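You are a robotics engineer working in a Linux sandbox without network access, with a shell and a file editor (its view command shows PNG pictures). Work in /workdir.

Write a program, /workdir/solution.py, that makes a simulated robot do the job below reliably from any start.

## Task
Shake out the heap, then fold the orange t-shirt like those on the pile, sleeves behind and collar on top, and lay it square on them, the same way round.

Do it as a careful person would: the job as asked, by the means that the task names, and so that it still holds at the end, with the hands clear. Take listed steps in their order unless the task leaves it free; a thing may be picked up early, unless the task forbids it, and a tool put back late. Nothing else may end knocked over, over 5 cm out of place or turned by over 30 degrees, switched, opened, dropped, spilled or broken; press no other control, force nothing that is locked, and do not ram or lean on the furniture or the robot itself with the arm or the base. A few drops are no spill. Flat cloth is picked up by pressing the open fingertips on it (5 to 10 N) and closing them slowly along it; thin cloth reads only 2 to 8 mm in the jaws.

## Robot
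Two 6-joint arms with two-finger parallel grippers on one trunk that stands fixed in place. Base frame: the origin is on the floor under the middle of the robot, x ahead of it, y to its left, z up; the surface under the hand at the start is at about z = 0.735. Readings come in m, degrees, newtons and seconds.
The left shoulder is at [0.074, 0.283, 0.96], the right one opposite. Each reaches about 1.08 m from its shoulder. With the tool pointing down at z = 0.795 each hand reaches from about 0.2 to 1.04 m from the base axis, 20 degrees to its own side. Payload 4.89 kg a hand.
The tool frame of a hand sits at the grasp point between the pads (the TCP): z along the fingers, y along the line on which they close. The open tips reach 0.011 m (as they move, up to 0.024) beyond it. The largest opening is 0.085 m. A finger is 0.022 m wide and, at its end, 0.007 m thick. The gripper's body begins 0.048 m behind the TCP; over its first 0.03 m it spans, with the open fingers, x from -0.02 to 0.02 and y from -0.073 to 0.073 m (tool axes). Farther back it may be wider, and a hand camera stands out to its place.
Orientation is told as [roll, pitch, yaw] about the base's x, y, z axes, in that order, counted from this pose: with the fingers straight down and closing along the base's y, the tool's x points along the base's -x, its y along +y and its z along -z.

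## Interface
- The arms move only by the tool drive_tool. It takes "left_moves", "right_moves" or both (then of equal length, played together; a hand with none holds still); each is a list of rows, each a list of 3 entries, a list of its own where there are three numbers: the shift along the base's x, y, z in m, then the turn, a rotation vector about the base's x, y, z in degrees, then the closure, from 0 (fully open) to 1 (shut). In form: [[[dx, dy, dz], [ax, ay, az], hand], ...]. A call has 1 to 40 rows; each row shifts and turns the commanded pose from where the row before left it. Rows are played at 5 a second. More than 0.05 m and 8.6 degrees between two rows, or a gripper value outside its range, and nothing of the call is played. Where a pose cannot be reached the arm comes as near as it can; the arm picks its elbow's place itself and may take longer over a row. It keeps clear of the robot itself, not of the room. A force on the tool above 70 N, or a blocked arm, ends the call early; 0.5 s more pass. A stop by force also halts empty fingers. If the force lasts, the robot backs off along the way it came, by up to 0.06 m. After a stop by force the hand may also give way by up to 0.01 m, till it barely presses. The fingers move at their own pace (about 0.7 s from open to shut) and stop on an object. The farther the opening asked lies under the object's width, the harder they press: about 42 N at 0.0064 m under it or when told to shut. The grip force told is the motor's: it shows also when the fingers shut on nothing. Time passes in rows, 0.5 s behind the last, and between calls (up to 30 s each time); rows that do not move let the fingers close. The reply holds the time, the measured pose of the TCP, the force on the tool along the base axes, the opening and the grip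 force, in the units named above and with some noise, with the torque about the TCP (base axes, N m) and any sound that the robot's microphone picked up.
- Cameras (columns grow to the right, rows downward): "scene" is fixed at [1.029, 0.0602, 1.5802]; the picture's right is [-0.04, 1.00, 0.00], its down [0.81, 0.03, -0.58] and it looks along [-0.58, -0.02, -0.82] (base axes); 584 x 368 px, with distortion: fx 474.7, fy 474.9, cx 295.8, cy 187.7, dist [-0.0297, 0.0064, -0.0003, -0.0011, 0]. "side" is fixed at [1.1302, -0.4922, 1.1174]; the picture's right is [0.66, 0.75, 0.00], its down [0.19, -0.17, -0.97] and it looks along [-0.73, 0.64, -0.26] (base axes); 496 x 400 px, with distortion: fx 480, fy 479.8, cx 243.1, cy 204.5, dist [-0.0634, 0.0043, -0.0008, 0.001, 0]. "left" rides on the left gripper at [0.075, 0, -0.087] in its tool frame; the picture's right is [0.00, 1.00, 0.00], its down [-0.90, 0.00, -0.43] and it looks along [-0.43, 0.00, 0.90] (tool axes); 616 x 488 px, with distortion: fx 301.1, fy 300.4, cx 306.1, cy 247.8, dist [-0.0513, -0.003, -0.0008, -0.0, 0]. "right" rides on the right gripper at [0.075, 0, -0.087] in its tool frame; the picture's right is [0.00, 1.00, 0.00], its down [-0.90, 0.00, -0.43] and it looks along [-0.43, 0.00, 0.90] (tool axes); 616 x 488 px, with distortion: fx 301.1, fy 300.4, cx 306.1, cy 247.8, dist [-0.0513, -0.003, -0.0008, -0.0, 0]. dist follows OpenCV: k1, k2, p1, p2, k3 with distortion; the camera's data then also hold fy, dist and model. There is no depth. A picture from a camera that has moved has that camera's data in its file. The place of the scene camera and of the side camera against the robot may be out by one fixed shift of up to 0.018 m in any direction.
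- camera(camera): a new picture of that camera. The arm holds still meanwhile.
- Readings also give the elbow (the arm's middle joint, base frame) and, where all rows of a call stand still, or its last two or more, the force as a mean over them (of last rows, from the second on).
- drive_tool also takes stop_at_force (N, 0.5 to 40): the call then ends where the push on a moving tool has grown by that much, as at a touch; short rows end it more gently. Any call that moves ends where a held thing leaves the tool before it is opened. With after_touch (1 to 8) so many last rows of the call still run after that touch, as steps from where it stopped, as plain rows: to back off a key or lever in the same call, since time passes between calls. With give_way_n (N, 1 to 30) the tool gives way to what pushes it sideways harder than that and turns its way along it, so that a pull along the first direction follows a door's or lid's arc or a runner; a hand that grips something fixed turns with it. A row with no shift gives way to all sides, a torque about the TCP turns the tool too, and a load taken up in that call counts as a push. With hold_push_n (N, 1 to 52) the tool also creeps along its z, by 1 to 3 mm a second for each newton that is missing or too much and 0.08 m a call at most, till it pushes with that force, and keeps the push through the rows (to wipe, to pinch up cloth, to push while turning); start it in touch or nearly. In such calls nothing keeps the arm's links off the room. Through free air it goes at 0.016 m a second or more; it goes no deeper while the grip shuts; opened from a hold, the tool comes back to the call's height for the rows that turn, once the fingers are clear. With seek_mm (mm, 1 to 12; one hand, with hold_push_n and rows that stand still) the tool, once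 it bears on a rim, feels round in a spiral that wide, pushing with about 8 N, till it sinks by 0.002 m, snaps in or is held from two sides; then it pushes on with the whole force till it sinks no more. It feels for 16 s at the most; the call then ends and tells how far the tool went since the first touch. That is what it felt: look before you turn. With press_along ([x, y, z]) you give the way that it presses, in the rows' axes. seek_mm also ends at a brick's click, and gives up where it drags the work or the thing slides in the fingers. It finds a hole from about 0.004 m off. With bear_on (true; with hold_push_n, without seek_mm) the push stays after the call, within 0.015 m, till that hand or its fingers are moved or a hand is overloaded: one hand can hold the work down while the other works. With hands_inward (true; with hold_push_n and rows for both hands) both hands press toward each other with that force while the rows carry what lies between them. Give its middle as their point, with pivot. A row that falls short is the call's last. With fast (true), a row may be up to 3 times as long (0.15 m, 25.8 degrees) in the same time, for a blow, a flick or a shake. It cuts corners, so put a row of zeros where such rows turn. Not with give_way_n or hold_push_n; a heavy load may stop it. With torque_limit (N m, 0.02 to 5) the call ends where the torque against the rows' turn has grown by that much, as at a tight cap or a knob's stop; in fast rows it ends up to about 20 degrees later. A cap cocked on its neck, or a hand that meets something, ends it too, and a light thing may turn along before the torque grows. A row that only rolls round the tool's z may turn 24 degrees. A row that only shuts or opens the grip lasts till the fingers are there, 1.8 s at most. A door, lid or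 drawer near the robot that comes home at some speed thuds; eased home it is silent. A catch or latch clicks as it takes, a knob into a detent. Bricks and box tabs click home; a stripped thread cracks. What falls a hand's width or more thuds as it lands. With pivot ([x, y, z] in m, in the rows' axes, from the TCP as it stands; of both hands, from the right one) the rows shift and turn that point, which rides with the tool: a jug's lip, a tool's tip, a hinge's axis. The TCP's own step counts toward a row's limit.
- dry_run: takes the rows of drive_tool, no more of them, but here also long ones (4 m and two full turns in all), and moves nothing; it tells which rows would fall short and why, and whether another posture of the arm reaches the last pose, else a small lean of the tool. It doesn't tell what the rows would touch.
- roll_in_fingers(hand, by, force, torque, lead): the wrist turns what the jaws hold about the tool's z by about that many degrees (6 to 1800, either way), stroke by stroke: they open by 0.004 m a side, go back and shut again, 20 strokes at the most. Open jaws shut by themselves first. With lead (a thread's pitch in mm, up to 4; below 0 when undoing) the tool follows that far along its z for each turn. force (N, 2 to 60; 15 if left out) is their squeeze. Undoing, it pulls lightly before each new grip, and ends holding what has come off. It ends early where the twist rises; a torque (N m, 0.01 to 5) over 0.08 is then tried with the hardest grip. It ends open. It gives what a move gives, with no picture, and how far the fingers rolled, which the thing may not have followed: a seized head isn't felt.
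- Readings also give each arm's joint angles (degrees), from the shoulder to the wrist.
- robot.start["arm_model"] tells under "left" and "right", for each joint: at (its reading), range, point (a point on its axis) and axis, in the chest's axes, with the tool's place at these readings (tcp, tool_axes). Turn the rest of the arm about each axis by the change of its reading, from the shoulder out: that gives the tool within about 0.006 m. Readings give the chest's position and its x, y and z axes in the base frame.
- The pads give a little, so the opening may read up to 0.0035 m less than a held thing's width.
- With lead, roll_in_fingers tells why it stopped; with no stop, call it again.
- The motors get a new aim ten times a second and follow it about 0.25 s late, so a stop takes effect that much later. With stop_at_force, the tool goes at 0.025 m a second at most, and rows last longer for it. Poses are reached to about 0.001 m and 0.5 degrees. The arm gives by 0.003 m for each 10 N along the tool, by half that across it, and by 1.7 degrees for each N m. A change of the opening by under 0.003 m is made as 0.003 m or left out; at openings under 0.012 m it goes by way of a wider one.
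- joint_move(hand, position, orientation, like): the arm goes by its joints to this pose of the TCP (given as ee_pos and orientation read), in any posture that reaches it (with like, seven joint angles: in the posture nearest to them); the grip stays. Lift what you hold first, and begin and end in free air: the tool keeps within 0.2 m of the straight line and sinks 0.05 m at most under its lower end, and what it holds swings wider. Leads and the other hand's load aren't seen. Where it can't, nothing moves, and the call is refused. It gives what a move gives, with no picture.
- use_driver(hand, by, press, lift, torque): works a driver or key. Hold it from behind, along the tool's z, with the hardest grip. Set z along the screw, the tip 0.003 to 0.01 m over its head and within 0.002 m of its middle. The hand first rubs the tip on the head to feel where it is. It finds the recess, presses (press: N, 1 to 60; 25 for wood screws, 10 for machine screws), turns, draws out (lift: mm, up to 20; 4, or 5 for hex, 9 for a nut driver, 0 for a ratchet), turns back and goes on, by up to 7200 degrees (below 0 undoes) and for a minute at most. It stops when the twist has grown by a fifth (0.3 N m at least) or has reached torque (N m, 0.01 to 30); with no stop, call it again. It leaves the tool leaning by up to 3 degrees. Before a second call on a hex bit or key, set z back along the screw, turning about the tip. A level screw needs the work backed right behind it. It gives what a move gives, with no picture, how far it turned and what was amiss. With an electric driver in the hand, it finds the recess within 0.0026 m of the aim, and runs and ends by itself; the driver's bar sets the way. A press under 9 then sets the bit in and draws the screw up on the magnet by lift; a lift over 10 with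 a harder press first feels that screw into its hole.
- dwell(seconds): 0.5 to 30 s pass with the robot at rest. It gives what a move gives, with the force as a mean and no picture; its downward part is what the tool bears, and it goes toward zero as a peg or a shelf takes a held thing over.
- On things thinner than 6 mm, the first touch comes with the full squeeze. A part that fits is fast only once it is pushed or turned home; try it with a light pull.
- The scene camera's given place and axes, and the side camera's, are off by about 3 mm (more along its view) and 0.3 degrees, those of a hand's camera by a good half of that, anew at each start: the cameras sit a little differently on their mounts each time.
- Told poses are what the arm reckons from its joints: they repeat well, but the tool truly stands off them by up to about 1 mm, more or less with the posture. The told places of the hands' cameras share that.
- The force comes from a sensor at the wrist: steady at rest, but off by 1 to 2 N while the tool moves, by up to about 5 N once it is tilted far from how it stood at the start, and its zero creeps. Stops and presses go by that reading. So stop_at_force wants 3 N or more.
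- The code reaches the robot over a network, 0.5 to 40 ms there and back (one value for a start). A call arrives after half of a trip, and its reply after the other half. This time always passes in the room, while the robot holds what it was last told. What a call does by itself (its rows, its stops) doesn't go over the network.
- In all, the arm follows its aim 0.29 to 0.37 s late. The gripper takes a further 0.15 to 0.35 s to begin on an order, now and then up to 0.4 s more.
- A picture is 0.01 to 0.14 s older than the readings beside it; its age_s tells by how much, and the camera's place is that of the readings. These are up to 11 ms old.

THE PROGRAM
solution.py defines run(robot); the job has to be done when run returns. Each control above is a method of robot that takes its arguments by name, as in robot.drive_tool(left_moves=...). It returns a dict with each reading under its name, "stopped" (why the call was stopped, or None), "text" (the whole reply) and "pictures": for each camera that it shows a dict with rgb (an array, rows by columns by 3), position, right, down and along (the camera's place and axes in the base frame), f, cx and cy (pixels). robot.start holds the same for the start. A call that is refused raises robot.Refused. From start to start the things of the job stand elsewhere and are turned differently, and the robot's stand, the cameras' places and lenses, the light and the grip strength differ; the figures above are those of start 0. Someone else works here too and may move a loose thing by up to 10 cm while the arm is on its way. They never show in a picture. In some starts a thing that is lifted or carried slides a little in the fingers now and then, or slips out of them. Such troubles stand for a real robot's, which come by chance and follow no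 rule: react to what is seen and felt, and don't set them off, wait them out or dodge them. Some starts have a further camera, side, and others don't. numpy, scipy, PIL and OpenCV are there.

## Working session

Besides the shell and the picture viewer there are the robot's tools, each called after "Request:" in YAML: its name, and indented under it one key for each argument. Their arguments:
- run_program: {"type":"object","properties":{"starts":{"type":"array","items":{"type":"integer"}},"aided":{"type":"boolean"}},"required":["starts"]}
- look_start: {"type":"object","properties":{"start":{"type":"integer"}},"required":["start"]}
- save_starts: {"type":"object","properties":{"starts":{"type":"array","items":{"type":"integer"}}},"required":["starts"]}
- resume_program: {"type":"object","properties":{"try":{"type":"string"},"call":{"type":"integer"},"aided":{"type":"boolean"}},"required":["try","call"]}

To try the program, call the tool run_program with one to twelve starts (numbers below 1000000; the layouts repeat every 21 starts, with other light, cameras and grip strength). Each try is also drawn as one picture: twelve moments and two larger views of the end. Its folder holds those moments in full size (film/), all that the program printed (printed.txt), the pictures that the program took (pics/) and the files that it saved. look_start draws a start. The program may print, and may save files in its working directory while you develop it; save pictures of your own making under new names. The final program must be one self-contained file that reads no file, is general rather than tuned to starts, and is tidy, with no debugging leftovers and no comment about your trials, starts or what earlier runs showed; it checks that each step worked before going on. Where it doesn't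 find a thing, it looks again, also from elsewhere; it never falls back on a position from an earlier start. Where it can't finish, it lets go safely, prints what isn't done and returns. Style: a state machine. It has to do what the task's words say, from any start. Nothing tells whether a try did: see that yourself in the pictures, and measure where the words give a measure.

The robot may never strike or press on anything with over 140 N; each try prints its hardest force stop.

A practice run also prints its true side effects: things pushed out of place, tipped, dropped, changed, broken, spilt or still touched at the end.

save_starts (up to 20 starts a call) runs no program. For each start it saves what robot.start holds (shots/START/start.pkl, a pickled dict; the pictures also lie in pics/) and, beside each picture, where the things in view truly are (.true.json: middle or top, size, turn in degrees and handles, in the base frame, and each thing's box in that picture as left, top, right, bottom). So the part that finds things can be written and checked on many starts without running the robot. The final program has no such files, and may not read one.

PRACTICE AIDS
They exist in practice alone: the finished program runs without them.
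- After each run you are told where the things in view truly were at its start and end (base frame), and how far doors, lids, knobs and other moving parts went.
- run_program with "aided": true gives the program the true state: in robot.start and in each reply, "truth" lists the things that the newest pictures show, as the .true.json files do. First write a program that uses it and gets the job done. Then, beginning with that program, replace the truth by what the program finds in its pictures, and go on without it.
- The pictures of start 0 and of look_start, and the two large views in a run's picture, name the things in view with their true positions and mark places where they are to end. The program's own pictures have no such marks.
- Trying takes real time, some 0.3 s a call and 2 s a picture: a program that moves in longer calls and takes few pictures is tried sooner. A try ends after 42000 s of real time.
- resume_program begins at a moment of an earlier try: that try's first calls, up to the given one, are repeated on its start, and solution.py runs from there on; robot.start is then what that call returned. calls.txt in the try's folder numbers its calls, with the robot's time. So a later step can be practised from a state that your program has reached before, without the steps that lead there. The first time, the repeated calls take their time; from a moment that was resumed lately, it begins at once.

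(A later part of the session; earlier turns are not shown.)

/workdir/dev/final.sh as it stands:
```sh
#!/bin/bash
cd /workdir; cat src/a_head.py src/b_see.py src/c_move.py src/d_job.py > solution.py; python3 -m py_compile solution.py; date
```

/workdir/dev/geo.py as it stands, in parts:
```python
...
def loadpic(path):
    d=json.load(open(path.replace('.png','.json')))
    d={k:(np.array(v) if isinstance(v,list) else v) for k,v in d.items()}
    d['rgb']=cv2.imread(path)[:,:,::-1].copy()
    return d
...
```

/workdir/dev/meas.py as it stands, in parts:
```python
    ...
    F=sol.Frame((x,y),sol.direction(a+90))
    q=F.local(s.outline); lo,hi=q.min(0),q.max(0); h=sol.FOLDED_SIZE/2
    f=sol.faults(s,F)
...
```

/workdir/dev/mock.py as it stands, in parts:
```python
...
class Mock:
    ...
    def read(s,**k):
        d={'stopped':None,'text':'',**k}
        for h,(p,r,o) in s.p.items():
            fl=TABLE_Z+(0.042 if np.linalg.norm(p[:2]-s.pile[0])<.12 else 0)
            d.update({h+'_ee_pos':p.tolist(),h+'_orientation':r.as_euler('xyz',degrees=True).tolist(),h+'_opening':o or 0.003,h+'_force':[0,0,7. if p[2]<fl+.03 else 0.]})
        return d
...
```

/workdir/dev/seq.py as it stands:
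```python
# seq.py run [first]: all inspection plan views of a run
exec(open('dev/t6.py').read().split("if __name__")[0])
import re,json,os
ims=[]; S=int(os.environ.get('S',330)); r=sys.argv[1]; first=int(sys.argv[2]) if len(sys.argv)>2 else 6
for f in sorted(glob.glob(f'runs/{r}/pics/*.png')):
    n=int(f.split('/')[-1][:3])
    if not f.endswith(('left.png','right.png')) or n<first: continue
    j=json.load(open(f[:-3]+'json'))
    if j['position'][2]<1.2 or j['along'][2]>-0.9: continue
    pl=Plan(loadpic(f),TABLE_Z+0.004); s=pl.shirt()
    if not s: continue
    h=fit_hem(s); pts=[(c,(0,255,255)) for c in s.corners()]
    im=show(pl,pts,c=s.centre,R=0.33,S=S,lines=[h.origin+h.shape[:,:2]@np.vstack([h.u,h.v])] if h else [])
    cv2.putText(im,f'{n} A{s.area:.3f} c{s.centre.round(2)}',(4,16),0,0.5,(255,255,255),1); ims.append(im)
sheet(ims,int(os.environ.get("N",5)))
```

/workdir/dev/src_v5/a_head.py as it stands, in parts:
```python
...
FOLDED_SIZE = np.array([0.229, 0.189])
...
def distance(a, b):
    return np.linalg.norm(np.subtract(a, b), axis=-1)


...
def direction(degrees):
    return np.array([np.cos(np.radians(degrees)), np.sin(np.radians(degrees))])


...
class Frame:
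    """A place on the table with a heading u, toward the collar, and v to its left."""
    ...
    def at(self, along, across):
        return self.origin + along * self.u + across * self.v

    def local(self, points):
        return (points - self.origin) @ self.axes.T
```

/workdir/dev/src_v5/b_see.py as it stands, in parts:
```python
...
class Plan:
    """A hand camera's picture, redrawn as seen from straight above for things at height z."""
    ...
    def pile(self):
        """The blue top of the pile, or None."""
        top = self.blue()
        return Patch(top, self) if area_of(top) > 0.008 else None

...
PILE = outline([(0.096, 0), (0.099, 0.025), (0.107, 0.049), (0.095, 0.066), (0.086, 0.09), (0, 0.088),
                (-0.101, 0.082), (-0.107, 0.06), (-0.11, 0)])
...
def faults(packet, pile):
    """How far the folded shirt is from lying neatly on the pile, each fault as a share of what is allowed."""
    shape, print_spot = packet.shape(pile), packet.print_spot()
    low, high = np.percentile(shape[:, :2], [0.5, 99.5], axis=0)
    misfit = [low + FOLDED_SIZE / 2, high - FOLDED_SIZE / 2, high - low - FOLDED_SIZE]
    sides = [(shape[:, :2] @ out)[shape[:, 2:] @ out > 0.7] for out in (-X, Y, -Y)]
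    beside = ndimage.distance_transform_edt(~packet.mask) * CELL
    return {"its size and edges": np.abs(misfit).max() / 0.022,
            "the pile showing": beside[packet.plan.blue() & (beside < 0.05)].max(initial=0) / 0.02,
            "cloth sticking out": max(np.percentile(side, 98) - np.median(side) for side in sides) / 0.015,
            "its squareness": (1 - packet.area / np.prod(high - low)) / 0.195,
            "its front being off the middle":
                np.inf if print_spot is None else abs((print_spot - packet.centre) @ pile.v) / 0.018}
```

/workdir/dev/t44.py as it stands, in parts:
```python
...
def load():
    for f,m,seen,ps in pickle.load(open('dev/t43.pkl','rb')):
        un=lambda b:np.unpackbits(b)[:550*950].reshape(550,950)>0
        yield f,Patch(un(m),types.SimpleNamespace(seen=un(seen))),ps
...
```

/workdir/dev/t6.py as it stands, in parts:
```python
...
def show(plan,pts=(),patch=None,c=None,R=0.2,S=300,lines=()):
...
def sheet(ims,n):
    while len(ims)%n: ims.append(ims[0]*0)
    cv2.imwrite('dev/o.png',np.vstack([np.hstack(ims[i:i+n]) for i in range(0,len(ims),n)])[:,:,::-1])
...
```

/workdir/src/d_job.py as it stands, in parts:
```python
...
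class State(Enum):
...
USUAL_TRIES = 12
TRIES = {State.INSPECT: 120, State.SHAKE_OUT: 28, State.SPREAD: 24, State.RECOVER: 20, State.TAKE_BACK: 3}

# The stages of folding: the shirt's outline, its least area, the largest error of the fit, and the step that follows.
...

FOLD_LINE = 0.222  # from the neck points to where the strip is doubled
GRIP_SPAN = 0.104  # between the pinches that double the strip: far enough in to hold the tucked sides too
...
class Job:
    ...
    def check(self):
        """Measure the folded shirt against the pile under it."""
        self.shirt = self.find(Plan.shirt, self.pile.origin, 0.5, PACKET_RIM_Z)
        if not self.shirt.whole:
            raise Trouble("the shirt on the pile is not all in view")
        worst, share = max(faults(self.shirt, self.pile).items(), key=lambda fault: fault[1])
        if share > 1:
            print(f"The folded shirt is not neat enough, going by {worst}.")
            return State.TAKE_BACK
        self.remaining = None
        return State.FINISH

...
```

View /workdir/dev/o1.png

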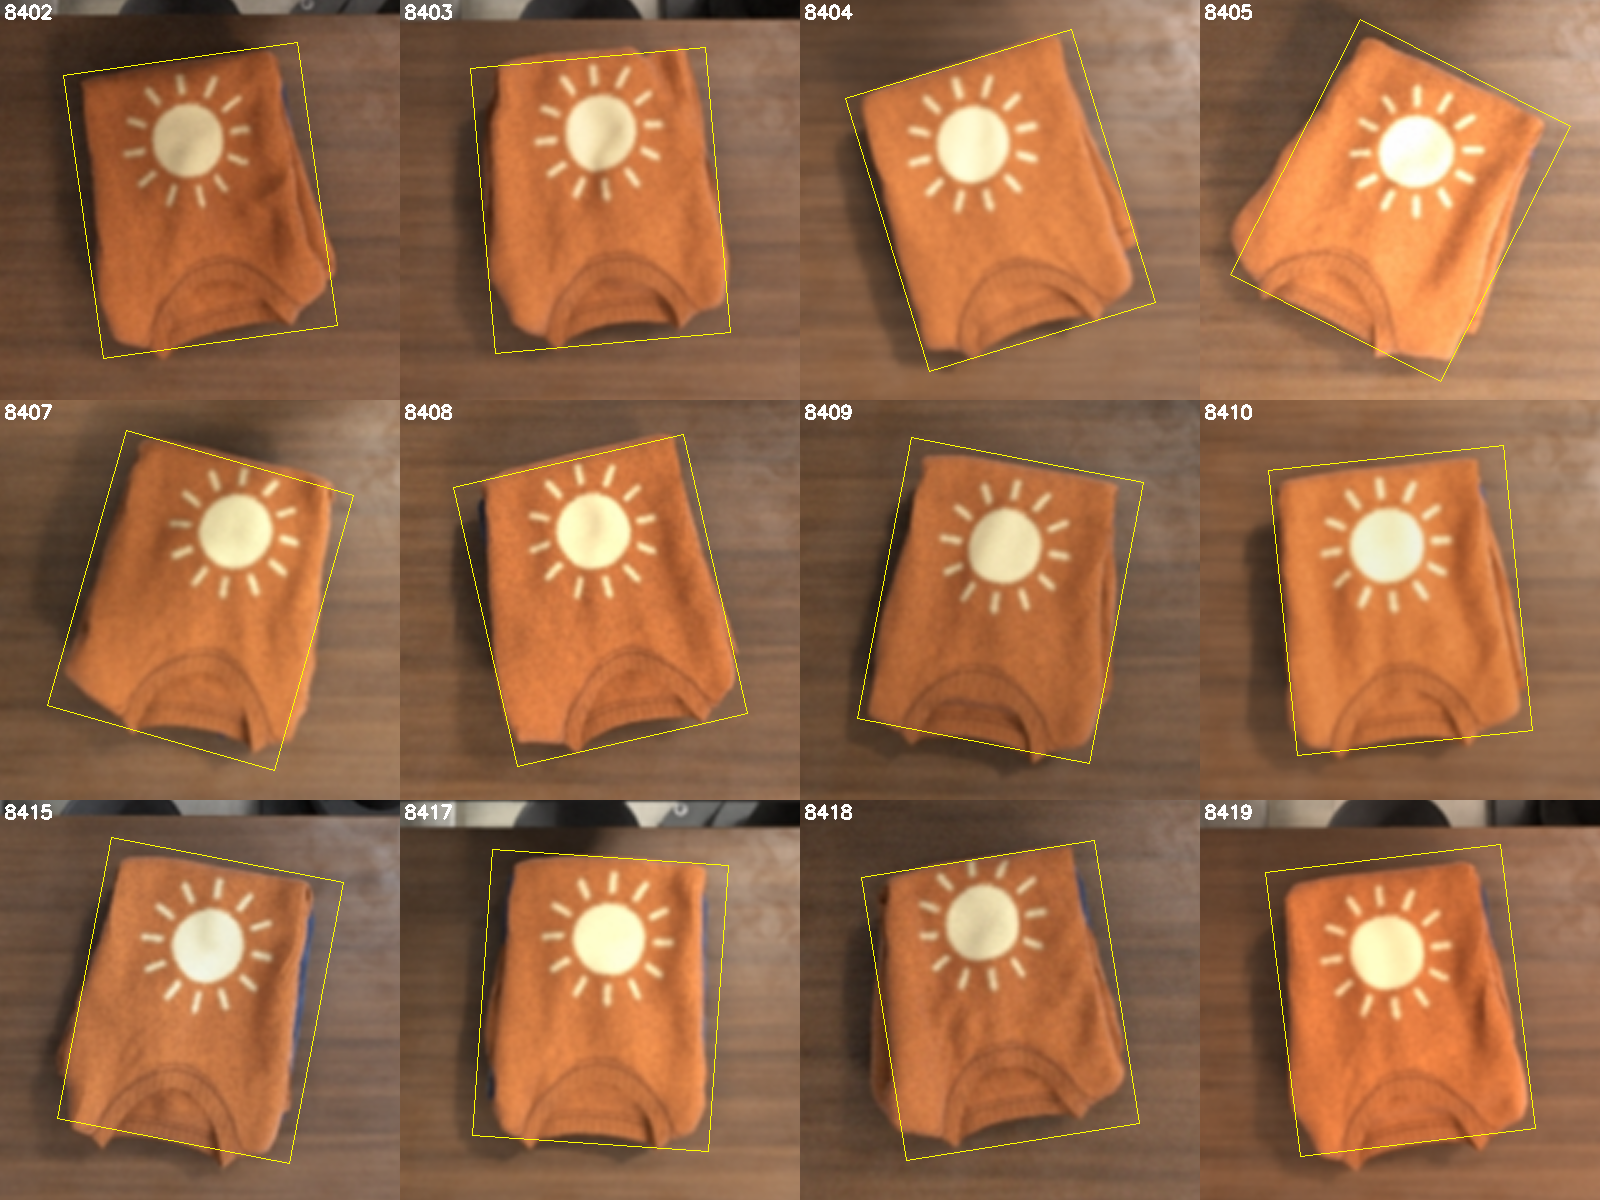

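View /workdir/dev/o.png

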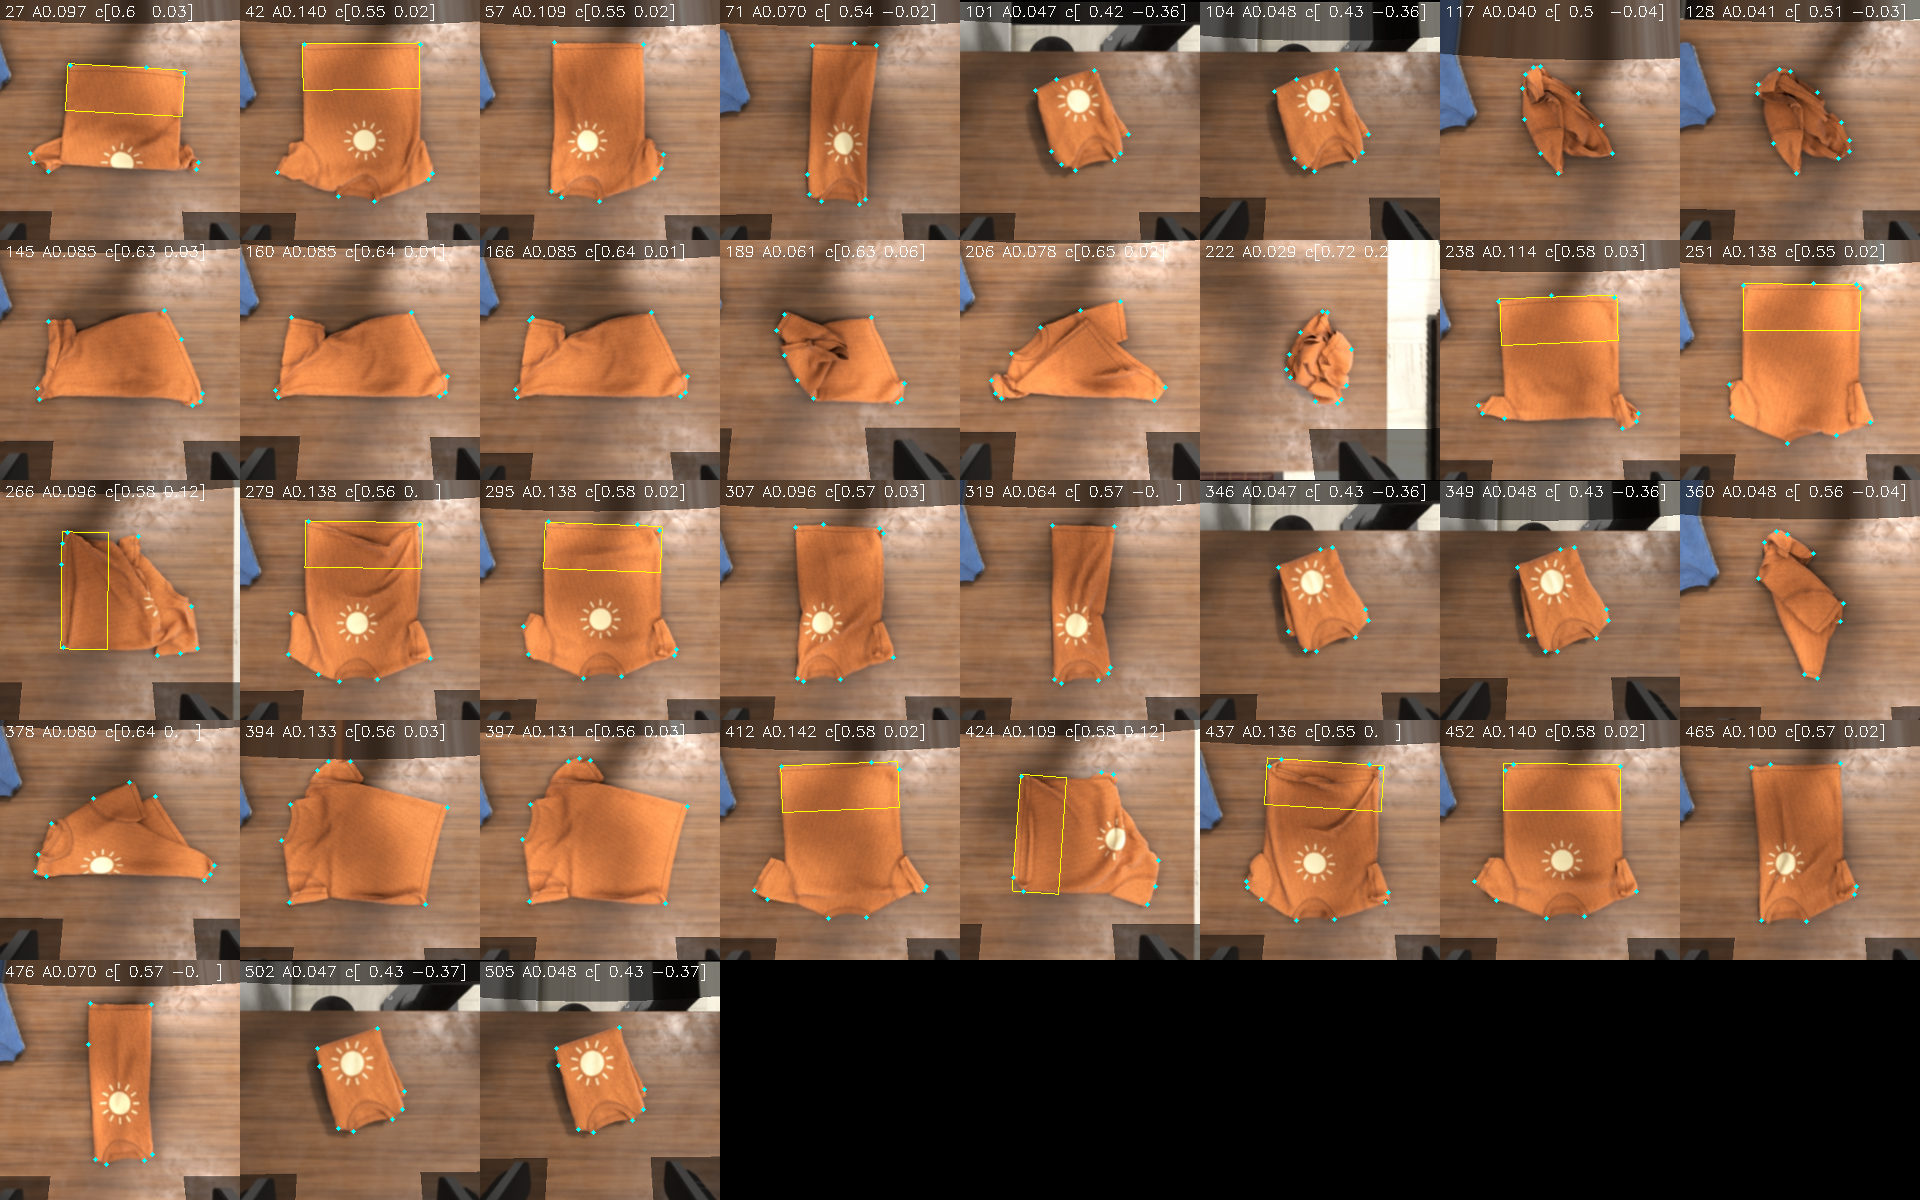

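```bash
cd /workdir && cat > dev/cal.py <<'EOF'
exec(open('dev/t6.py').read().split("if __name__")[0])
import json
T=json.load(open('dev/truth_piles.json')); ims=[]
for r in sys.argv[1:]:
    x,y,a=T[r[-4:]]; F=Frame((x,y),direction(a+90)); h=FOLDED_SIZE/2
    for f in sorted(glob.glob(f'runs/{r}/pics/*right.png')):
        j=json.load(open(f[:-3]+'json'))
        if abs(j['position'][2]-1.155)>0.01 or j['along'][2]>-0.9 or distance(j['position'][:2],(x,y))>0.2: continue
        pl=Plan(loadpic(f),0.766); p=pl.pile()
        if not p or not p.whole: continue
        q=F.local(p.outline); lo,hi=q.min(0),q.max(0); l2,h2=np.percentile(q,[0.5,99.5],axis=0)
        print(r,f[-13:],'box',np.round(lo*1000),np.round(hi*1000),'size',np.round((hi-lo)*1000),'pct',np.round((h2-l2)*1000))
        ims.append(show(pl,c=F.origin,R=0.15,S=500,lines=[np.array([F.at(a*h[0],b*h[1]) for a,b in ((1,1),(1,-1),(-1,-1),(-1,1))])])); break
sheet(ims[:6],3)
EOF
python3 dev/cal.py $(ls runs | grep ^045 | grep -v 8407)
```

```text
045_start8402 076_right.png box [-114.  -90.] [106.  93.] size [219. 183.] pct [219. 182.]
045_start8403 075_right.png box [-114.  -89.] [106.  94.] size [220. 183.] pct [219. 182.]
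045_start8404 074_right.png box [-115.  -92.] [104.  91.] size [219. 183.] pct [218. 182.]
045_start8405 077_right.png box [-111.  -91.] [109.  91.] size [220. 181.] pct [219. 181.]
045_start8408 075_right.png box [-116.  -89.] [106.  95.] size [222. 184.] pct [220. 183.]
045_start8409 076_right.png box [-112.  -91.] [107.  92.] size [219. 183.] pct [218. 182.]
045_start8410 008_right.png box [-109.  -91.] [109.  90.] size [218. 181.] pct [216. 181.]
045_start8415 077_right.png box [-112.  -94.] [110.  90.] size [222. 184.] pct [221. 184.]
045_start8417 076_right.png box [-114.  -91.] [107.  93.] size [221. 184.] pct [220. 184.]
045_start8418 076_right.png box [-114.  -91.] [106.  93.] size [221. 184.] pct [219. 183.]
045_start8419 075_right.png box [-110.  -90.] [107.  92.] size [218. 182.] pct [217. 182.]
```

View /workdir/dev/o.png

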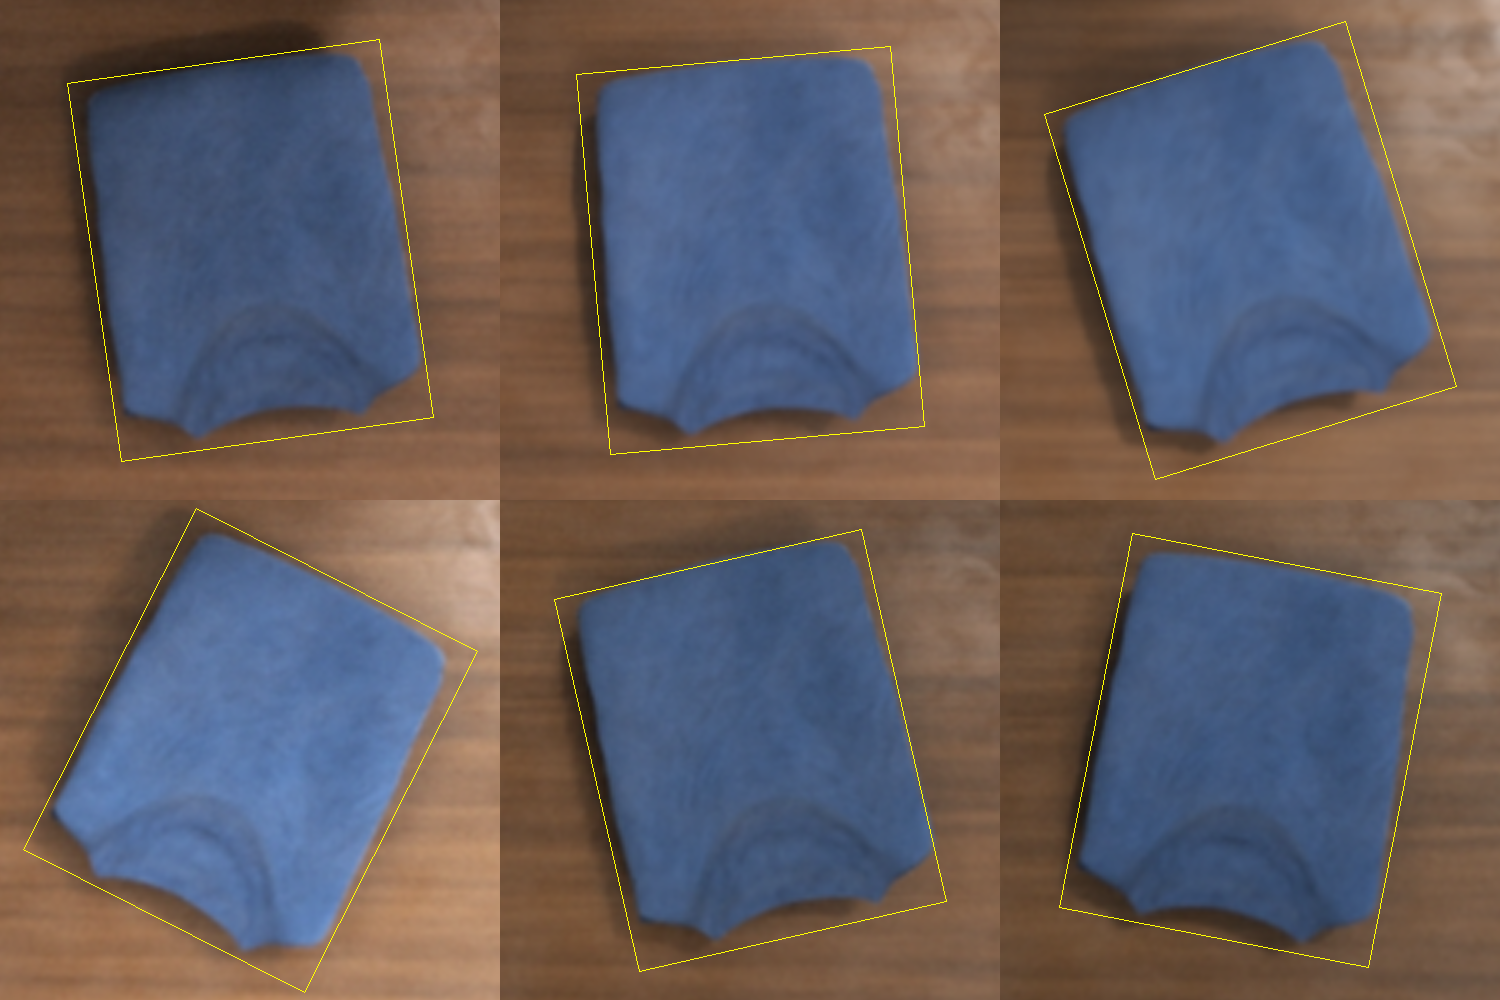

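```bash
cd /workdir && rm -rf dev/src_v6 && cp -r src dev/src_v6 && python3 - <<'EOF'
def sub(p,a,b):
    s=open(p).read(); assert s.count(a)==1,(p,a,s.count(a)); open(p,'w').write(s.replace(a,b))
sub('src/b_see.py','''    misfit = [low + FOLDED_SIZE / 2, high - FOLDED_SIZE / 2, high - low - FOLDED_SIZE]
''','''    low_off, high_off = low - PILE[:, :2].min(axis=0), high - PILE[:, :2].max(axis=0)
''')
sub('src/b_see.py','np.abs(misfit).max() / 0.022','np.abs([low_off, high_off, high_off - low_off]).max() / 0.025')
sub('src/d_job.py','FOLD_LINE = 0.222','FOLD_LINE = 0.216')
sub('src/d_job.py','State.TAKE_BACK: 3}\n','''State.TAKE_BACK: 4}
SAFELY_NEAT = 0.85  # the share of each limit that the folded shirt may use up while there are tries to spare
''')
sub('src/d_job.py','''        if share > 1:
''','''        tries_to_spare = TRIES[State.TAKE_BACK] - self.visits[State.TAKE_BACK] > 1
        if share > (SAFELY_NEAT if tries_to_spare else 1):
''')
EOF
dev/final.sh; diff dev/final_045.py solution.py; awk 'length>120' solution.py | wc -l
sed -i "s/q=F.local(s.outline); lo,hi=q.min(0),q.max(0); h=sol.FOLDED_SIZE\/2/q=F.local(s.outline); lo,hi=q.min(0),q.max(0); h=np.array([0.110,0.0915]); lo[0]+=0.003; hi[0]+=0.003/" dev/meas.py
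python3 dev/meas.py $(ls runs | grep "^034\|^045") | sed "s/'its size and'/sz/; s/'the pile sho'/show/; s/'cloth sticki'/out/; s/'its squarene'/sq/; s/'its front be'/mid/"; timeout 500 python3 dev/mock.py 2>&1 | sort | uniq -c | sort -rn | head -8 | cut -c1-160
```

```text
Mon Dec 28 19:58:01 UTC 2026
351c351
<     misfit = [low + FOLDED_SIZE / 2, high - FOLDED_SIZE / 2, high - low - FOLDED_SIZE]
---
>     low_off, high_off = low - PILE[:, :2].min(axis=0), high - PILE[:, :2].max(axis=0)
354c354
<     return {"its size and edges": np.abs(misfit).max() / 0.022,
---
>     return {"its size and edges": np.abs([low_off, high_off, high_off - low_off]).max() / 0.025,
604c604,605
< TRIES = {State.INSPECT: 120, State.SHAKE_OUT: 28, State.SPREAD: 24, State.RECOVER: 20, State.TAKE_BACK: 3}
---
> TRIES = {State.INSPECT: 120, State.SHAKE_OUT: 28, State.SPREAD: 24, State.RECOVER: 20, State.TAKE_BACK: 4}
> SAFELY_NEAT = 0.85  # the share of each limit that the folded shirt may use up while there are tries to spare
621c622
< FOLD_LINE = 0.222  # from the neck points to where the strip is doubled
---
> FOLD_LINE = 0.216  # from the neck points to where the strip is doubled
1136c1137,1138
<         if share > 1:
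---
>         tries_to_spare = TRIES[State.TAKE_BACK] - self.visits[State.TAKE_BACK] > 1
>         if share > (SAFELY_NEAT if tries_to_spare else 1):
0
034_start6300 size [231. 190.] d [11.  7.] edges(+out) fold/right [-0. 14.] collar/left [11. -6.] {sz: 0.54, show: 0.0, out: 0.45, sq: 0.71, mid: 0.35}
034_start6301 size [220. 182.] d [-0. -1.] edges(+out) fold/right [-10.   1.] collar/left [ 9. -3.] {sz: 0.37, show: 0.0, out: 0.4, sq: 0.58, mid: 0.19}
034_start6302 size [226. 193.] d [ 6. 10.] edges(+out) fold/right [-8.  9.] collar/left [14.  1.] {sz: 0.56, show: 0.0, out: 0.82, sq: 0.77, mid: 0.01}
034_start6306 size [229. 188.] d [9. 5.] edges(+out) fold/right [3. 6.] collar/left [ 6. -1.] {sz: 0.43, show: 0.0, out: 0.53, sq: 0.75, mid: 0.08}
034_start6307 size [234. 195.] d [14. 12.] edges(+out) fold/right [ 3. 13.] collar/left [11. -1.] {sz: 0.65, show: 0.0, out: 0.63, sq: 0.74, mid: 0.2}
034_start6311 size [234. 190.] d [14.  7.] edges(+out) fold/right [-4. 10.] collar/left [18. -3.] {sz: 0.69, show: 0.0, out: 0.79, sq: 0.78, mid: 0.04}
034_start6312 size [233. 193.] d [13. 10.] edges(+out) fold/right [0. 3.] collar/left [13.  7.] {sz: 0.59, show: 0.0, out: 0.81, sq: 0.74, mid: 0.2}
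034_start6313 size [231. 186.] d [11.  3.] edges(+out) fold/right [-1.  3.] collar/left [12. -1.] {sz: 0.54, show: 0.0, out: 0.68, sq: 0.74, mid: 0.12}
034_start6314 size [234. 191.] d [14.  8.] edges(+out) fold/right [-4.  2.] collar/left [18.  6.] {sz: 0.69, show: 0.0, out: 0.67, sq: 0.76, mid: 0.39}
034_start6316 size [224. 184.] d [4. 1.] edges(+out) fold/right [ 1. -4.] collar/left [4. 5.] {sz: 0.26, show: 0.0, out: 0.59, sq: 0.73, mid: 0.16}
034_start6317 size [234. 184.] d [14.  1.] edges(+out) fold/right [-2.  7.] collar/left [16. -6.] {sz: 0.63, show: 0.0, out: 0.81, sq: 0.74, mid: 0.29}
034_start6320 size [229. 196.] d [ 9. 13.] edges(+out) fold/right [-5.  8.] collar/left [14.  6.] {sz: 0.66, show: 0.0, out: 0.62, sq: 0.67, mid: 0.12}
045_start8402 size [232. 191.] d [12.  8.] edges(+out) fold/right [-1. -0.] collar/left [13.  9.] {sz: 0.59, show: 0.0, out: 0.96, sq: 0.87, mid: 0.16}
045_start8403 size [235. 191.] d [15.  8.] edges(+out) fold/right [8. 2.] collar/left [7. 6.] {sz: 0.7, show: 0.0, out: 0.48, sq: 0.73, mid: 0.18}
045_start8404 size [230. 188.] d [10.  5.] edges(+out) fold/right [4. 0.] collar/left [6. 5.] {sz: 0.48, show: 0.0, out: 0.83, sq: 0.58, mid: 0.39}
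045_start8405 size [228. 211.] d [ 8. 28.] edges(+out) fold/right [-3. 19.] collar/left [11. 10.] {sz: 1.23, show: 0.0, out: 0.82, sq: 0.88, mid: 0.12}
045_start8407 size [239. 192.] d [19.  9.] edges(+out) fold/right [10. -4.] collar/left [ 9. 13.] {sz: 0.83, show: 0.0, out: 0.64, sq: 0.8, mid: 0.37}
045_start8408 size [232. 193.] d [12. 10.] edges(+out) fold/right [5. 4.] collar/left [7. 5.] {sz: 0.56, show: 0.0, out: 0.66, sq: 0.7, mid: 0.26}
045_start8409 size [234. 191.] d [14.  8.] edges(+out) fold/right [-3. -1.] collar/left [17.  9.] {sz: 0.65, show: 0.0, out: 0.65, sq: 0.7, mid: 0.34}
045_start8410 size [228. 190.] d [8. 7.] edges(+out) fold/right [-5.  6.] collar/left [13.  1.] {sz: 0.46, show: 0.0, out: 0.5, sq: 0.58, mid: 0.06}
045_start8415 size [239. 189.] d [19.  6.] edges(+out) fold/right [-3. 11.] collar/left [22. -5.] {sz: 0.83, show: 0.0, out: 0.84, sq: 0.83, mid: 0.28}
045_start8417 size [237. 179.] d [17. -4.] edges(+out) fold/right [ 3. -3.] collar/left [14. -2.] {sz: 0.7, show: 0.0, out: 0.66, sq: 0.74, mid: 0.2}
045_start8418 size [224. 202.] d [ 4. 19.] edges(+out) fold/right [ 3. 18.] collar/left [1. 1.] {sz: 0.83, show: 0.0, out: 0.79, sq: 0.87, mid: 0.15}
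045_start8419 size [234. 188.] d [14.  5.] edges(+out) fold/right [-7.  6.] collar/left [22. -0.] {sz: 0.86, show: 0.0, out: 0.63, sq: 0.74, mid: 0.14}
     20 The shirt lies folded on the pile.
      1 9 112 45 shake_out spread fold_right fold_left stack
      1 8 112 45 shake_out spread fold_right fold_left stack
      1 7 164 63 shake_out pull_nearer shake_out spread fold_right fold_left stack slide_pile stack slide_pile
      1 6 110 45 shake_out spread fold_right fold_left stack
      1 5 111 45 shake_out spread fold_right fold_left stack
      1 4 111 45 shake_out spread fold_right fold_left stack
      1 3 110 45 shake_out spread fold_right fold_left stack
```

Request:
run_program:
  starts: [10505,10504,10518,10502,10507,10517,10500,10501,10506,10512,10515,10519]

```text
start 10505: the program ran to its end; ended at 139 s after 89 calls; force stops 0; side effects: none; picture: runs/046_start10505/film.png
truly, at the start (base frame, m): orange t-shirt middle [0.621, -0.002, 0.767], its own corners (two of the hem, then the upper outer ends) [[0.599, 0.074, 0.736], [0.623, 0.005, 0.736], [0.535, -0.072, 0.736], [0.684, 0.068, 0.736]], the middle of its top edge [0.617, -0.089, 0.74], 21% lying open; folded blue t-shirt middle [0.441, -0.456, 0.766], turned -117.0 degrees; folded grey t-shirt middle [0.438, -0.456, 0.745], turned -118.0 degrees
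truly, at the end (base frame, m): orange t-shirt middle [0.429, -0.45, 0.789], its own corners (two of the hem, then the upper outer ends) [[0.535, -0.468, 0.787], [0.47, -0.545, 0.793], [0.459, -0.492, 0.798], [0.483, -0.453, 0.782]], the middle of its top edge [0.535, -0.489, 0.779], 27% lying open; folded blue t-shirt middle [0.441, -0.456, 0.766], turned -117.0 degrees; folded grey t-shirt middle [0.438, -0.456, 0.745], turned -118.0 degrees
The shirt lies folded on the pile.

start 10504: the program ran to its end; ended at 143 s after 88 calls; force stops 0; side effects: none; picture: runs/046_start10504/film.png
truly, at the start (base frame, m): orange t-shirt middle [0.582, -0.082, 0.767], its own corners (two of the hem, then the upper outer ends) [[0.605, -0.006, 0.736], [0.587, -0.077, 0.736], [0.472, -0.095, 0.736], [0.673, -0.057, 0.736]], the middle of its top edge [0.532, -0.153, 0.74], 21% lying open; folded blue t-shirt middle [0.433, -0.364, 0.766], turned -73.0 degrees; folded grey t-shirt middle [0.437, -0.366, 0.745], turned -74.0 degrees
truly, at the end (base frame, m): orange t-shirt middle [0.428, -0.381, 0.793], its own corners (two of the hem, then the upper outer ends) [[0.496, -0.319, 0.783], [0.53, -0.39, 0.782], [0.464, -0.389, 0.805], [0.478, -0.355, 0.799]], the middle of its top edge [0.526, -0.358, 0.778], 24% lying open; folded blue t-shirt middle [0.433, -0.364, 0.766], turned -73.0 degrees; folded grey t-shirt middle [0.437, -0.366, 0.745], turned -74.0 degrees
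The shirt lies folded on the pile.

start 10518: the program ran to its end; ended at 141 s after 88 calls; force stops 0; side effects: none; picture: runs/046_start10518/film.png
truly, at the start (base frame, m): orange t-shirt middle [0.599, 0.032, 0.767], its own corners (two of the hem, then the upper outer ends) [[0.594, 0.111, 0.736], [0.603, 0.039, 0.736], [0.501, -0.018, 0.736], [0.676, 0.088, 0.736]], the middle of its top edge [0.578, -0.052, 0.74], 21% lying open; folded blue t-shirt middle [0.488, -0.445, 0.766], turned -81.0 degrees; folded grey t-shirt middle [0.492, -0.443, 0.745], turned -83.0 degrees
truly, at the end (base frame, m): orange t-shirt middle [0.49, -0.445, 0.791], its own corners (two of the hem, then the upper outer ends) [[0.569, -0.407, 0.788], [0.58, -0.491, 0.778], [0.541, -0.443, 0.789], [0.535, -0.419, 0.786]], the middle of its top edge [0.599, -0.428, 0.778], 26% lying open; folded blue t-shirt middle [0.488, -0.445, 0.766], turned -81.0 degrees; folded grey t-shirt middle [0.492, -0.443, 0.745], turned -83.0 degrees
The shirt lies folded on the pile.

start 10502: the program ran to its end; ended at 525 s after 320 calls; force stops 0; side effects: none; picture: runs/046_start10502/film.png
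truly, at the start (base frame, m): orange t-shirt middle [0.57, -0.034, 0.767], its own corners (two of the hem, then the upper outer ends) [[0.588, 0.044, 0.736], [0.575, -0.028, 0.736], [0.461, -0.053, 0.736], [0.66, -0.003, 0.736]], the middle of its top edge [0.524, -0.107, 0.74], 21% lying open; folded blue t-shirt middle [0.358, -0.414, 0.766], turned -82.0 degrees
truly, at the end (base frame, m): orange t-shirt middle [0.353, -0.414, 0.789], its own corners (two of the hem, then the upper outer ends) [[0.434, -0.37, 0.784], [0.451, -0.425, 0.783], [0.39, -0.415, 0.796], [0.407, -0.397, 0.79]], the middle of its top edge [0.466, -0.399, 0.778], 26% lying open; folded blue t-shirt middle [0.358, -0.414, 0.766], turned -82.0 degrees; folded grey t-shirt middle [0.362, -0.413, 0.745], turned -83.0 degrees
The folded shirt is not neat enough, going by cloth sticking out.
The shirt lies folded on the pile.

start 10507: the program ran to its end; ended at 1598 s after 944 calls; force stops 0; side effects: none; picture: runs/046_start10507/film.png
truly, at the start (base frame, m): orange t-shirt middle [0.791, -0.29, 0.767], its own corners (two of the hem, then the upper outer ends) [[0.798, -0.211, 0.736], [0.795, -0.284, 0.736], [0.686, -0.325, 0.736], [0.875, -0.248, 0.736]], the middle of its top edge [0.756, -0.37, 0.74], 21% lying open; folded blue t-shirt middle [0.591, -0.693, 0.766], turned -104.0 degrees; folded grey t-shirt middle [0.59, -0.701, 0.745], turned -105.0 degrees
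truly, at the end (base frame, m): orange t-shirt middle [0.577, -0.684, 0.79], its own corners (two of the hem, then the upper outer ends) [[0.688, -0.671, 0.781], [0.648, -0.744, 0.783], [0.609, -0.717, 0.801], [0.627, -0.693, 0.781]], the middle of its top edge [0.684, -0.723, 0.778], 28% lying open; folded blue t-shirt middle [0.585, -0.684, 0.766], turned -110.0 degrees
The folded shirt is not neat enough, going by its size and edges.
SHAKE_OUT: a move fell short (out of reach).
SHAKE_OUT: a move fell short (stopped in row 2 (right hand): the held thing left the tool; the commanded pose is now the measured one).
SHAKE_OUT: a move fell short (stopped in row 2 (right hand): the held thing left the tool; the commanded pose is now the measured one).
The folded shirt is not neat enough, going by its size and edges.
The shirt lies folded on the pile.

start 10517: the program ran to its end; ended at 143 s after 87 calls; force stops 0; side effects: none; picture: runs/046_start10517/film.png
truly, at the start (base frame, m): orange t-shirt middle [0.581, 0.082, 0.767], its own corners (two of the hem, then the upper outer ends) [[0.567, 0.16, 0.736], [0.583, 0.089, 0.736], [0.488, 0.022, 0.736], [0.651, 0.145, 0.736]], the middle of its top edge [0.568, -0.004, 0.74], 20% lying open
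truly, at the end (base frame, m): orange t-shirt middle [0.336, -0.363, 0.789], its own corners (two of the hem, then the upper outer ends) [[0.436, -0.339, 0.784], [0.425, -0.411, 0.782], [0.356, -0.376, 0.795], [0.374, -0.342, 0.788]], the middle of its top edge [0.45, -0.368, 0.778], 26% lying open; folded blue t-shirt middle [0.346, -0.361, 0.766], turned -94.0 degrees; folded grey t-shirt middle [0.347, -0.369, 0.745], turned -95.0 degrees
The shirt lies folded on the pile.

start 10500: the program ran to its end; ended at 148 s after 90 calls; force stops 0; side effects: none; picture: runs/046_start10500/film.png
truly, at the start (base frame, m): orange t-shirt middle [0.716, -0.04, 0.767], its own corners (two of the hem, then the upper outer ends) [[0.717, 0.039, 0.736], [0.72, -0.033, 0.736], [0.614, -0.082, 0.736], [0.797, 0.009, 0.736]], the middle of its top edge [0.687, -0.122, 0.74], 21% lying open; folded blue t-shirt middle [0.527, -0.364, 0.766], turned -86.0 degrees; folded grey t-shirt middle [0.532, -0.366, 0.745], turned -87.0 degrees
truly, at the end (base frame, m): orange t-shirt middle [0.518, -0.375, 0.791], its own corners (two of the hem, then the upper outer ends) [[0.595, -0.31, 0.778], [0.62, -0.405, 0.781], [0.545, -0.348, 0.791], [0.563, -0.368, 0.8]], the middle of its top edge [0.626, -0.364, 0.778], 26% lying open; folded blue t-shirt middle [0.527, -0.364, 0.766], turned -86.0 degrees; folded grey t-shirt middle [0.532, -0.366, 0.745], turned -87.0 degrees
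The shirt lies folded on the pile.

start 10501: the program ran to its end; ended at 139 s after 87 calls; force stops 0; side effects: none; picture: runs/046_start10501/film.png
truly, at the start (base frame, m): orange t-shirt middle [0.569, -0.038, 0.767], its own corners (two of the hem, then the upper outer ends) [[0.541, 0.036, 0.736], [0.57, -0.031, 0.736], [0.49, -0.115, 0.736], [0.626, 0.037, 0.736]], the middle of its top edge [0.572, -0.125, 0.74], 21% lying open; folded blue t-shirt middle [0.414, -0.33, 0.766], turned -68.0 degrees; folded grey t-shirt middle [0.417, -0.334, 0.745], turned -70.0 degrees
truly, at the end (base frame, m): orange t-shirt middle [0.409, -0.337, 0.79], its own corners (two of the hem, then the upper outer ends) [[0.481, -0.264, 0.782], [0.508, -0.359, 0.781], [0.449, -0.33, 0.8], [0.442, -0.312, 0.782]], the middle of its top edge [0.516, -0.3, 0.778], 27% lying open; folded blue t-shirt middle [0.414, -0.33, 0.766], turned -68.0 degrees; folded grey t-shirt middle [0.417, -0.334, 0.745], turned -70.0 degrees
The shirt lies folded on the pile.

start 10506: the program ran to its end; ended at 136 s after 87 calls; force stops 0; side effects: none; picture: runs/046_start10506/film.png
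truly, at the start (base frame, m): orange t-shirt middle [0.52, 0.031, 0.767], its own corners (two of the hem, then the upper outer ends) [[0.523, 0.11, 0.736], [0.524, 0.037, 0.736], [0.417, -0.008, 0.736], [0.602, 0.078, 0.736]], the middle of its top edge [0.489, -0.05, 0.74], 21% lying open; folded blue t-shirt middle [0.371, -0.345, 0.766], turned -74.0 degrees; folded grey t-shirt middle [0.375, -0.345, 0.745], turned -75.0 degrees
truly, at the end (base frame, m): orange t-shirt middle [0.365, -0.349, 0.79], its own corners (two of the hem, then the upper outer ends) [[0.455, -0.291, 0.784], [0.462, -0.364, 0.785], [0.412, -0.333, 0.792], [0.395, -0.303, 0.786]], the middle of its top edge [0.473, -0.325, 0.778], 26% lying open; folded blue t-shirt middle [0.371, -0.345, 0.766], turned -74.0 degrees; folded grey t-shirt middle [0.375, -0.345, 0.745], turned -75.0 degrees
The shirt lies folded on the pile.

start 10512: the program ran to its end; ended at 346 s after 217 calls; force stops 0; side effects: none; picture: runs/046_start10512/film.png
truly, at the start (base frame, m): orange t-shirt middle [0.611, -0.178, 0.767], its own corners (two of the hem, then the upper outer ends) [[0.595, -0.1, 0.736], [0.613, -0.171, 0.736], [0.52, -0.24, 0.736], [0.679, -0.113, 0.736]], the middle of its top edge [0.6, -0.264, 0.74], 21% lying open; folded blue t-shirt middle [0.439, -0.522, 0.766], turned -65.0 degrees; folded grey t-shirt middle [0.443, -0.529, 0.745], turned -66.0 degrees
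truly, at the end (base frame, m): orange t-shirt middle [0.433, -0.529, 0.79], its own corners (two of the hem, then the upper outer ends) [[0.494, -0.454, 0.783], [0.535, -0.525, 0.779], [0.471, -0.533, 0.791], [0.459, -0.52, 0.791]], the middle of its top edge [0.533, -0.476, 0.778], 27% lying open; folded blue t-shirt middle [0.439, -0.522, 0.766], turned -65.0 degrees; folded grey t-shirt middle [0.443, -0.529, 0.745], turned -66.0 degrees
The folded shirt is not neat enough, going by cloth sticking out.
The shirt lies folded on the pile.

start 10515: the program ran to its end; ended at 144 s after 88 calls; force stops 0; side effects: none; picture: runs/046_start10515/film.png
truly, at the start (base frame, m): orange t-shirt middle [0.67, -0.108, 0.767], its own corners (two of the hem, then the upper outer ends) [[0.655, -0.03, 0.736], [0.672, -0.101, 0.736], [0.578, -0.169, 0.736], [0.739, -0.044, 0.736]], the middle of its top edge [0.658, -0.194, 0.74], 21% lying open; folded blue t-shirt middle [0.509, -0.371, 0.766], turned -101.0 degrees; folded grey t-shirt middle [0.508, -0.382, 0.745], turned -103.0 degrees
truly, at the end (base frame, m): orange t-shirt middle [0.5, -0.373, 0.789], its own corners (two of the hem, then the upper outer ends) [[0.592, -0.35, 0.787], [0.595, -0.421, 0.786], [0.553, -0.339, 0.786], [0.538, -0.413, 0.789]], the middle of its top edge [0.61, -0.397, 0.779], 26% lying open; folded blue t-shirt middle [0.508, -0.371, 0.766], turned -101.0 degrees; folded grey t-shirt middle [0.508, -0.382, 0.745], turned -103.0 degrees
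The shirt lies folded on the pile.

start 10519: the program ran to its end; ended at 340 s after 204 calls; force stops 0; side effects: none; picture: runs/046_start10519/film.png
truly, at the start (base frame, m): orange t-shirt middle [0.674, -0.043, 0.767], its own corners (two of the hem, then the upper outer ends) [[0.693, 0.034, 0.736], [0.679, -0.037, 0.736], [0.565, -0.062, 0.736], [0.764, -0.012, 0.736]], the middle of its top edge [0.628, -0.116, 0.74], 20% lying open; folded blue t-shirt middle [0.451, -0.432, 0.766], turned -83.0 degrees; folded grey t-shirt middle [0.455, -0.431, 0.745], turned -84.0 degrees
truly, at the end (base frame, m): orange t-shirt middle [0.438, -0.434, 0.79], its own corners (two of the hem, then the upper outer ends) [[0.541, -0.386, 0.785], [0.541, -0.446, 0.781], [0.482, -0.493, 0.804], [0.484, -0.43, 0.79]], the middle of its top edge [0.546, -0.421, 0.782], 25% lying open; folded blue t-shirt middle [0.451, -0.432, 0.766], turned -83.0 degrees; folded grey t-shirt middle [0.455, -0.431, 0.745], turned -84.0 degrees
The folded shirt is not neat enough, going by cloth sticking out.
The shirt lies folded on the pile.
```

```bash
cd /workdir && cp solution.py dev/final_046.py && python3 - <<'EOF'
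import json
T=json.load(open('dev/truth_piles.json'))
by={int(k)%21:v for k,v in T.items()}
for s in (10505,10504,10518,10502,10517,10500,10501,10506,10512,10515,10519): T[str(s)]=by[s%21]
T['10507']=[0.585,-0.684,-110]
json.dump(T,open('dev/truth_piles.json','w'))
EOF
sed -i 's/r\[-4:\]/r.split("start")[1]/' dev/meas.py
python3 dev/meas.py $(ls runs | grep "^046") | sed "s/'its size and'/sz/; s/'the pile sho'/show/; s/'cloth sticki'/out/; s/'its squarene'/sq/; s/'its front be'/mid/"; cp dev/o.png dev/o1.png; S=170 N=12 python3 dev/seq.py 046_start10507
```

```text
046_start10500 size [223. 191.] d [3. 8.] edges(+out) fold/right [5. 9.] collar/left [-3. -1.] {sz: 0.42, show: 0.0, out: 0.54, sq: 0.7, mid: 0.12}
046_start10501 size [229. 191.] d [9. 8.] edges(+out) fold/right [3. 9.] collar/left [ 6. -1.] {sz: 0.43, show: 0.0, out: 0.62, sq: 0.75, mid: 0.12}
046_start10502 size [234. 185.] d [14.  2.] edges(+out) fold/right [0. 1.] collar/left [14.  1.] {sz: 0.58, show: 0.0, out: 0.82, sq: 0.8, mid: 0.62}
046_start10504 size [217. 168.] d [ -3. -15.] edges(+out) fold/right [-1.  3.] collar/left [ -2. -18.] {sz: 0.69, show: 0.72, out: 0.31, sq: 0.58, mid: 0.09}
046_start10505 size [225. 192.] d [5. 9.] edges(+out) fold/right [7. 6.] collar/left [-3.  3.] {sz: 0.44, show: 0.0, out: 0.52, sq: 0.68, mid: 0.5}
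046_start10506 size [228. 183.] d [ 8. -0.] edges(+out) fold/right [-3.  3.] collar/left [12. -3.] {sz: 0.43, show: 0.0, out: 0.5, sq: 0.7, mid: 0.06}
046_start10507 size [260. 251.] d [40. 68.] edges(+out) fold/right [ 113. -259.] collar/left [-73. 327.] {sz: 13.11, show: 0.0, out: 4.96, sq: 2.11, mid: 1.69}
046_start10512 size [230. 181.] d [10. -2.] edges(+out) fold/right [3. 0.] collar/left [ 7. -3.] {sz: 0.49, show: 0.0, out: 0.73, sq: 0.72, mid: 0.28}
046_start10515 size [230. 187.] d [10.  4.] edges(+out) fold/right [5. 6.] collar/left [ 6. -2.] {sz: 0.51, show: 0.0, out: 0.85, sq: 0.82, mid: 0.02}
046_start10517 size [227. 179.] d [ 7. -4.] edges(+out) fold/right [3. 2.] collar/left [ 4. -7.] {sz: 0.41, show: 0.0, out: 0.56, sq: 0.63, mid: 0.22}
046_start10518 size [228. 188.] d [8. 5.] edges(+out) fold/right [-8.  3.] collar/left [16.  2.] {sz: 0.62, show: 0.0, out: 0.72, sq: 0.79, mid: 0.13}
046_start10519 size [226. 183.] d [ 6. -0.] edges(+out) fold/right [ 6. -4.] collar/left [0. 3.] {sz: 0.35, show: 0.0, out: 0.63, sq: 0.78, mid: 0.08}
```

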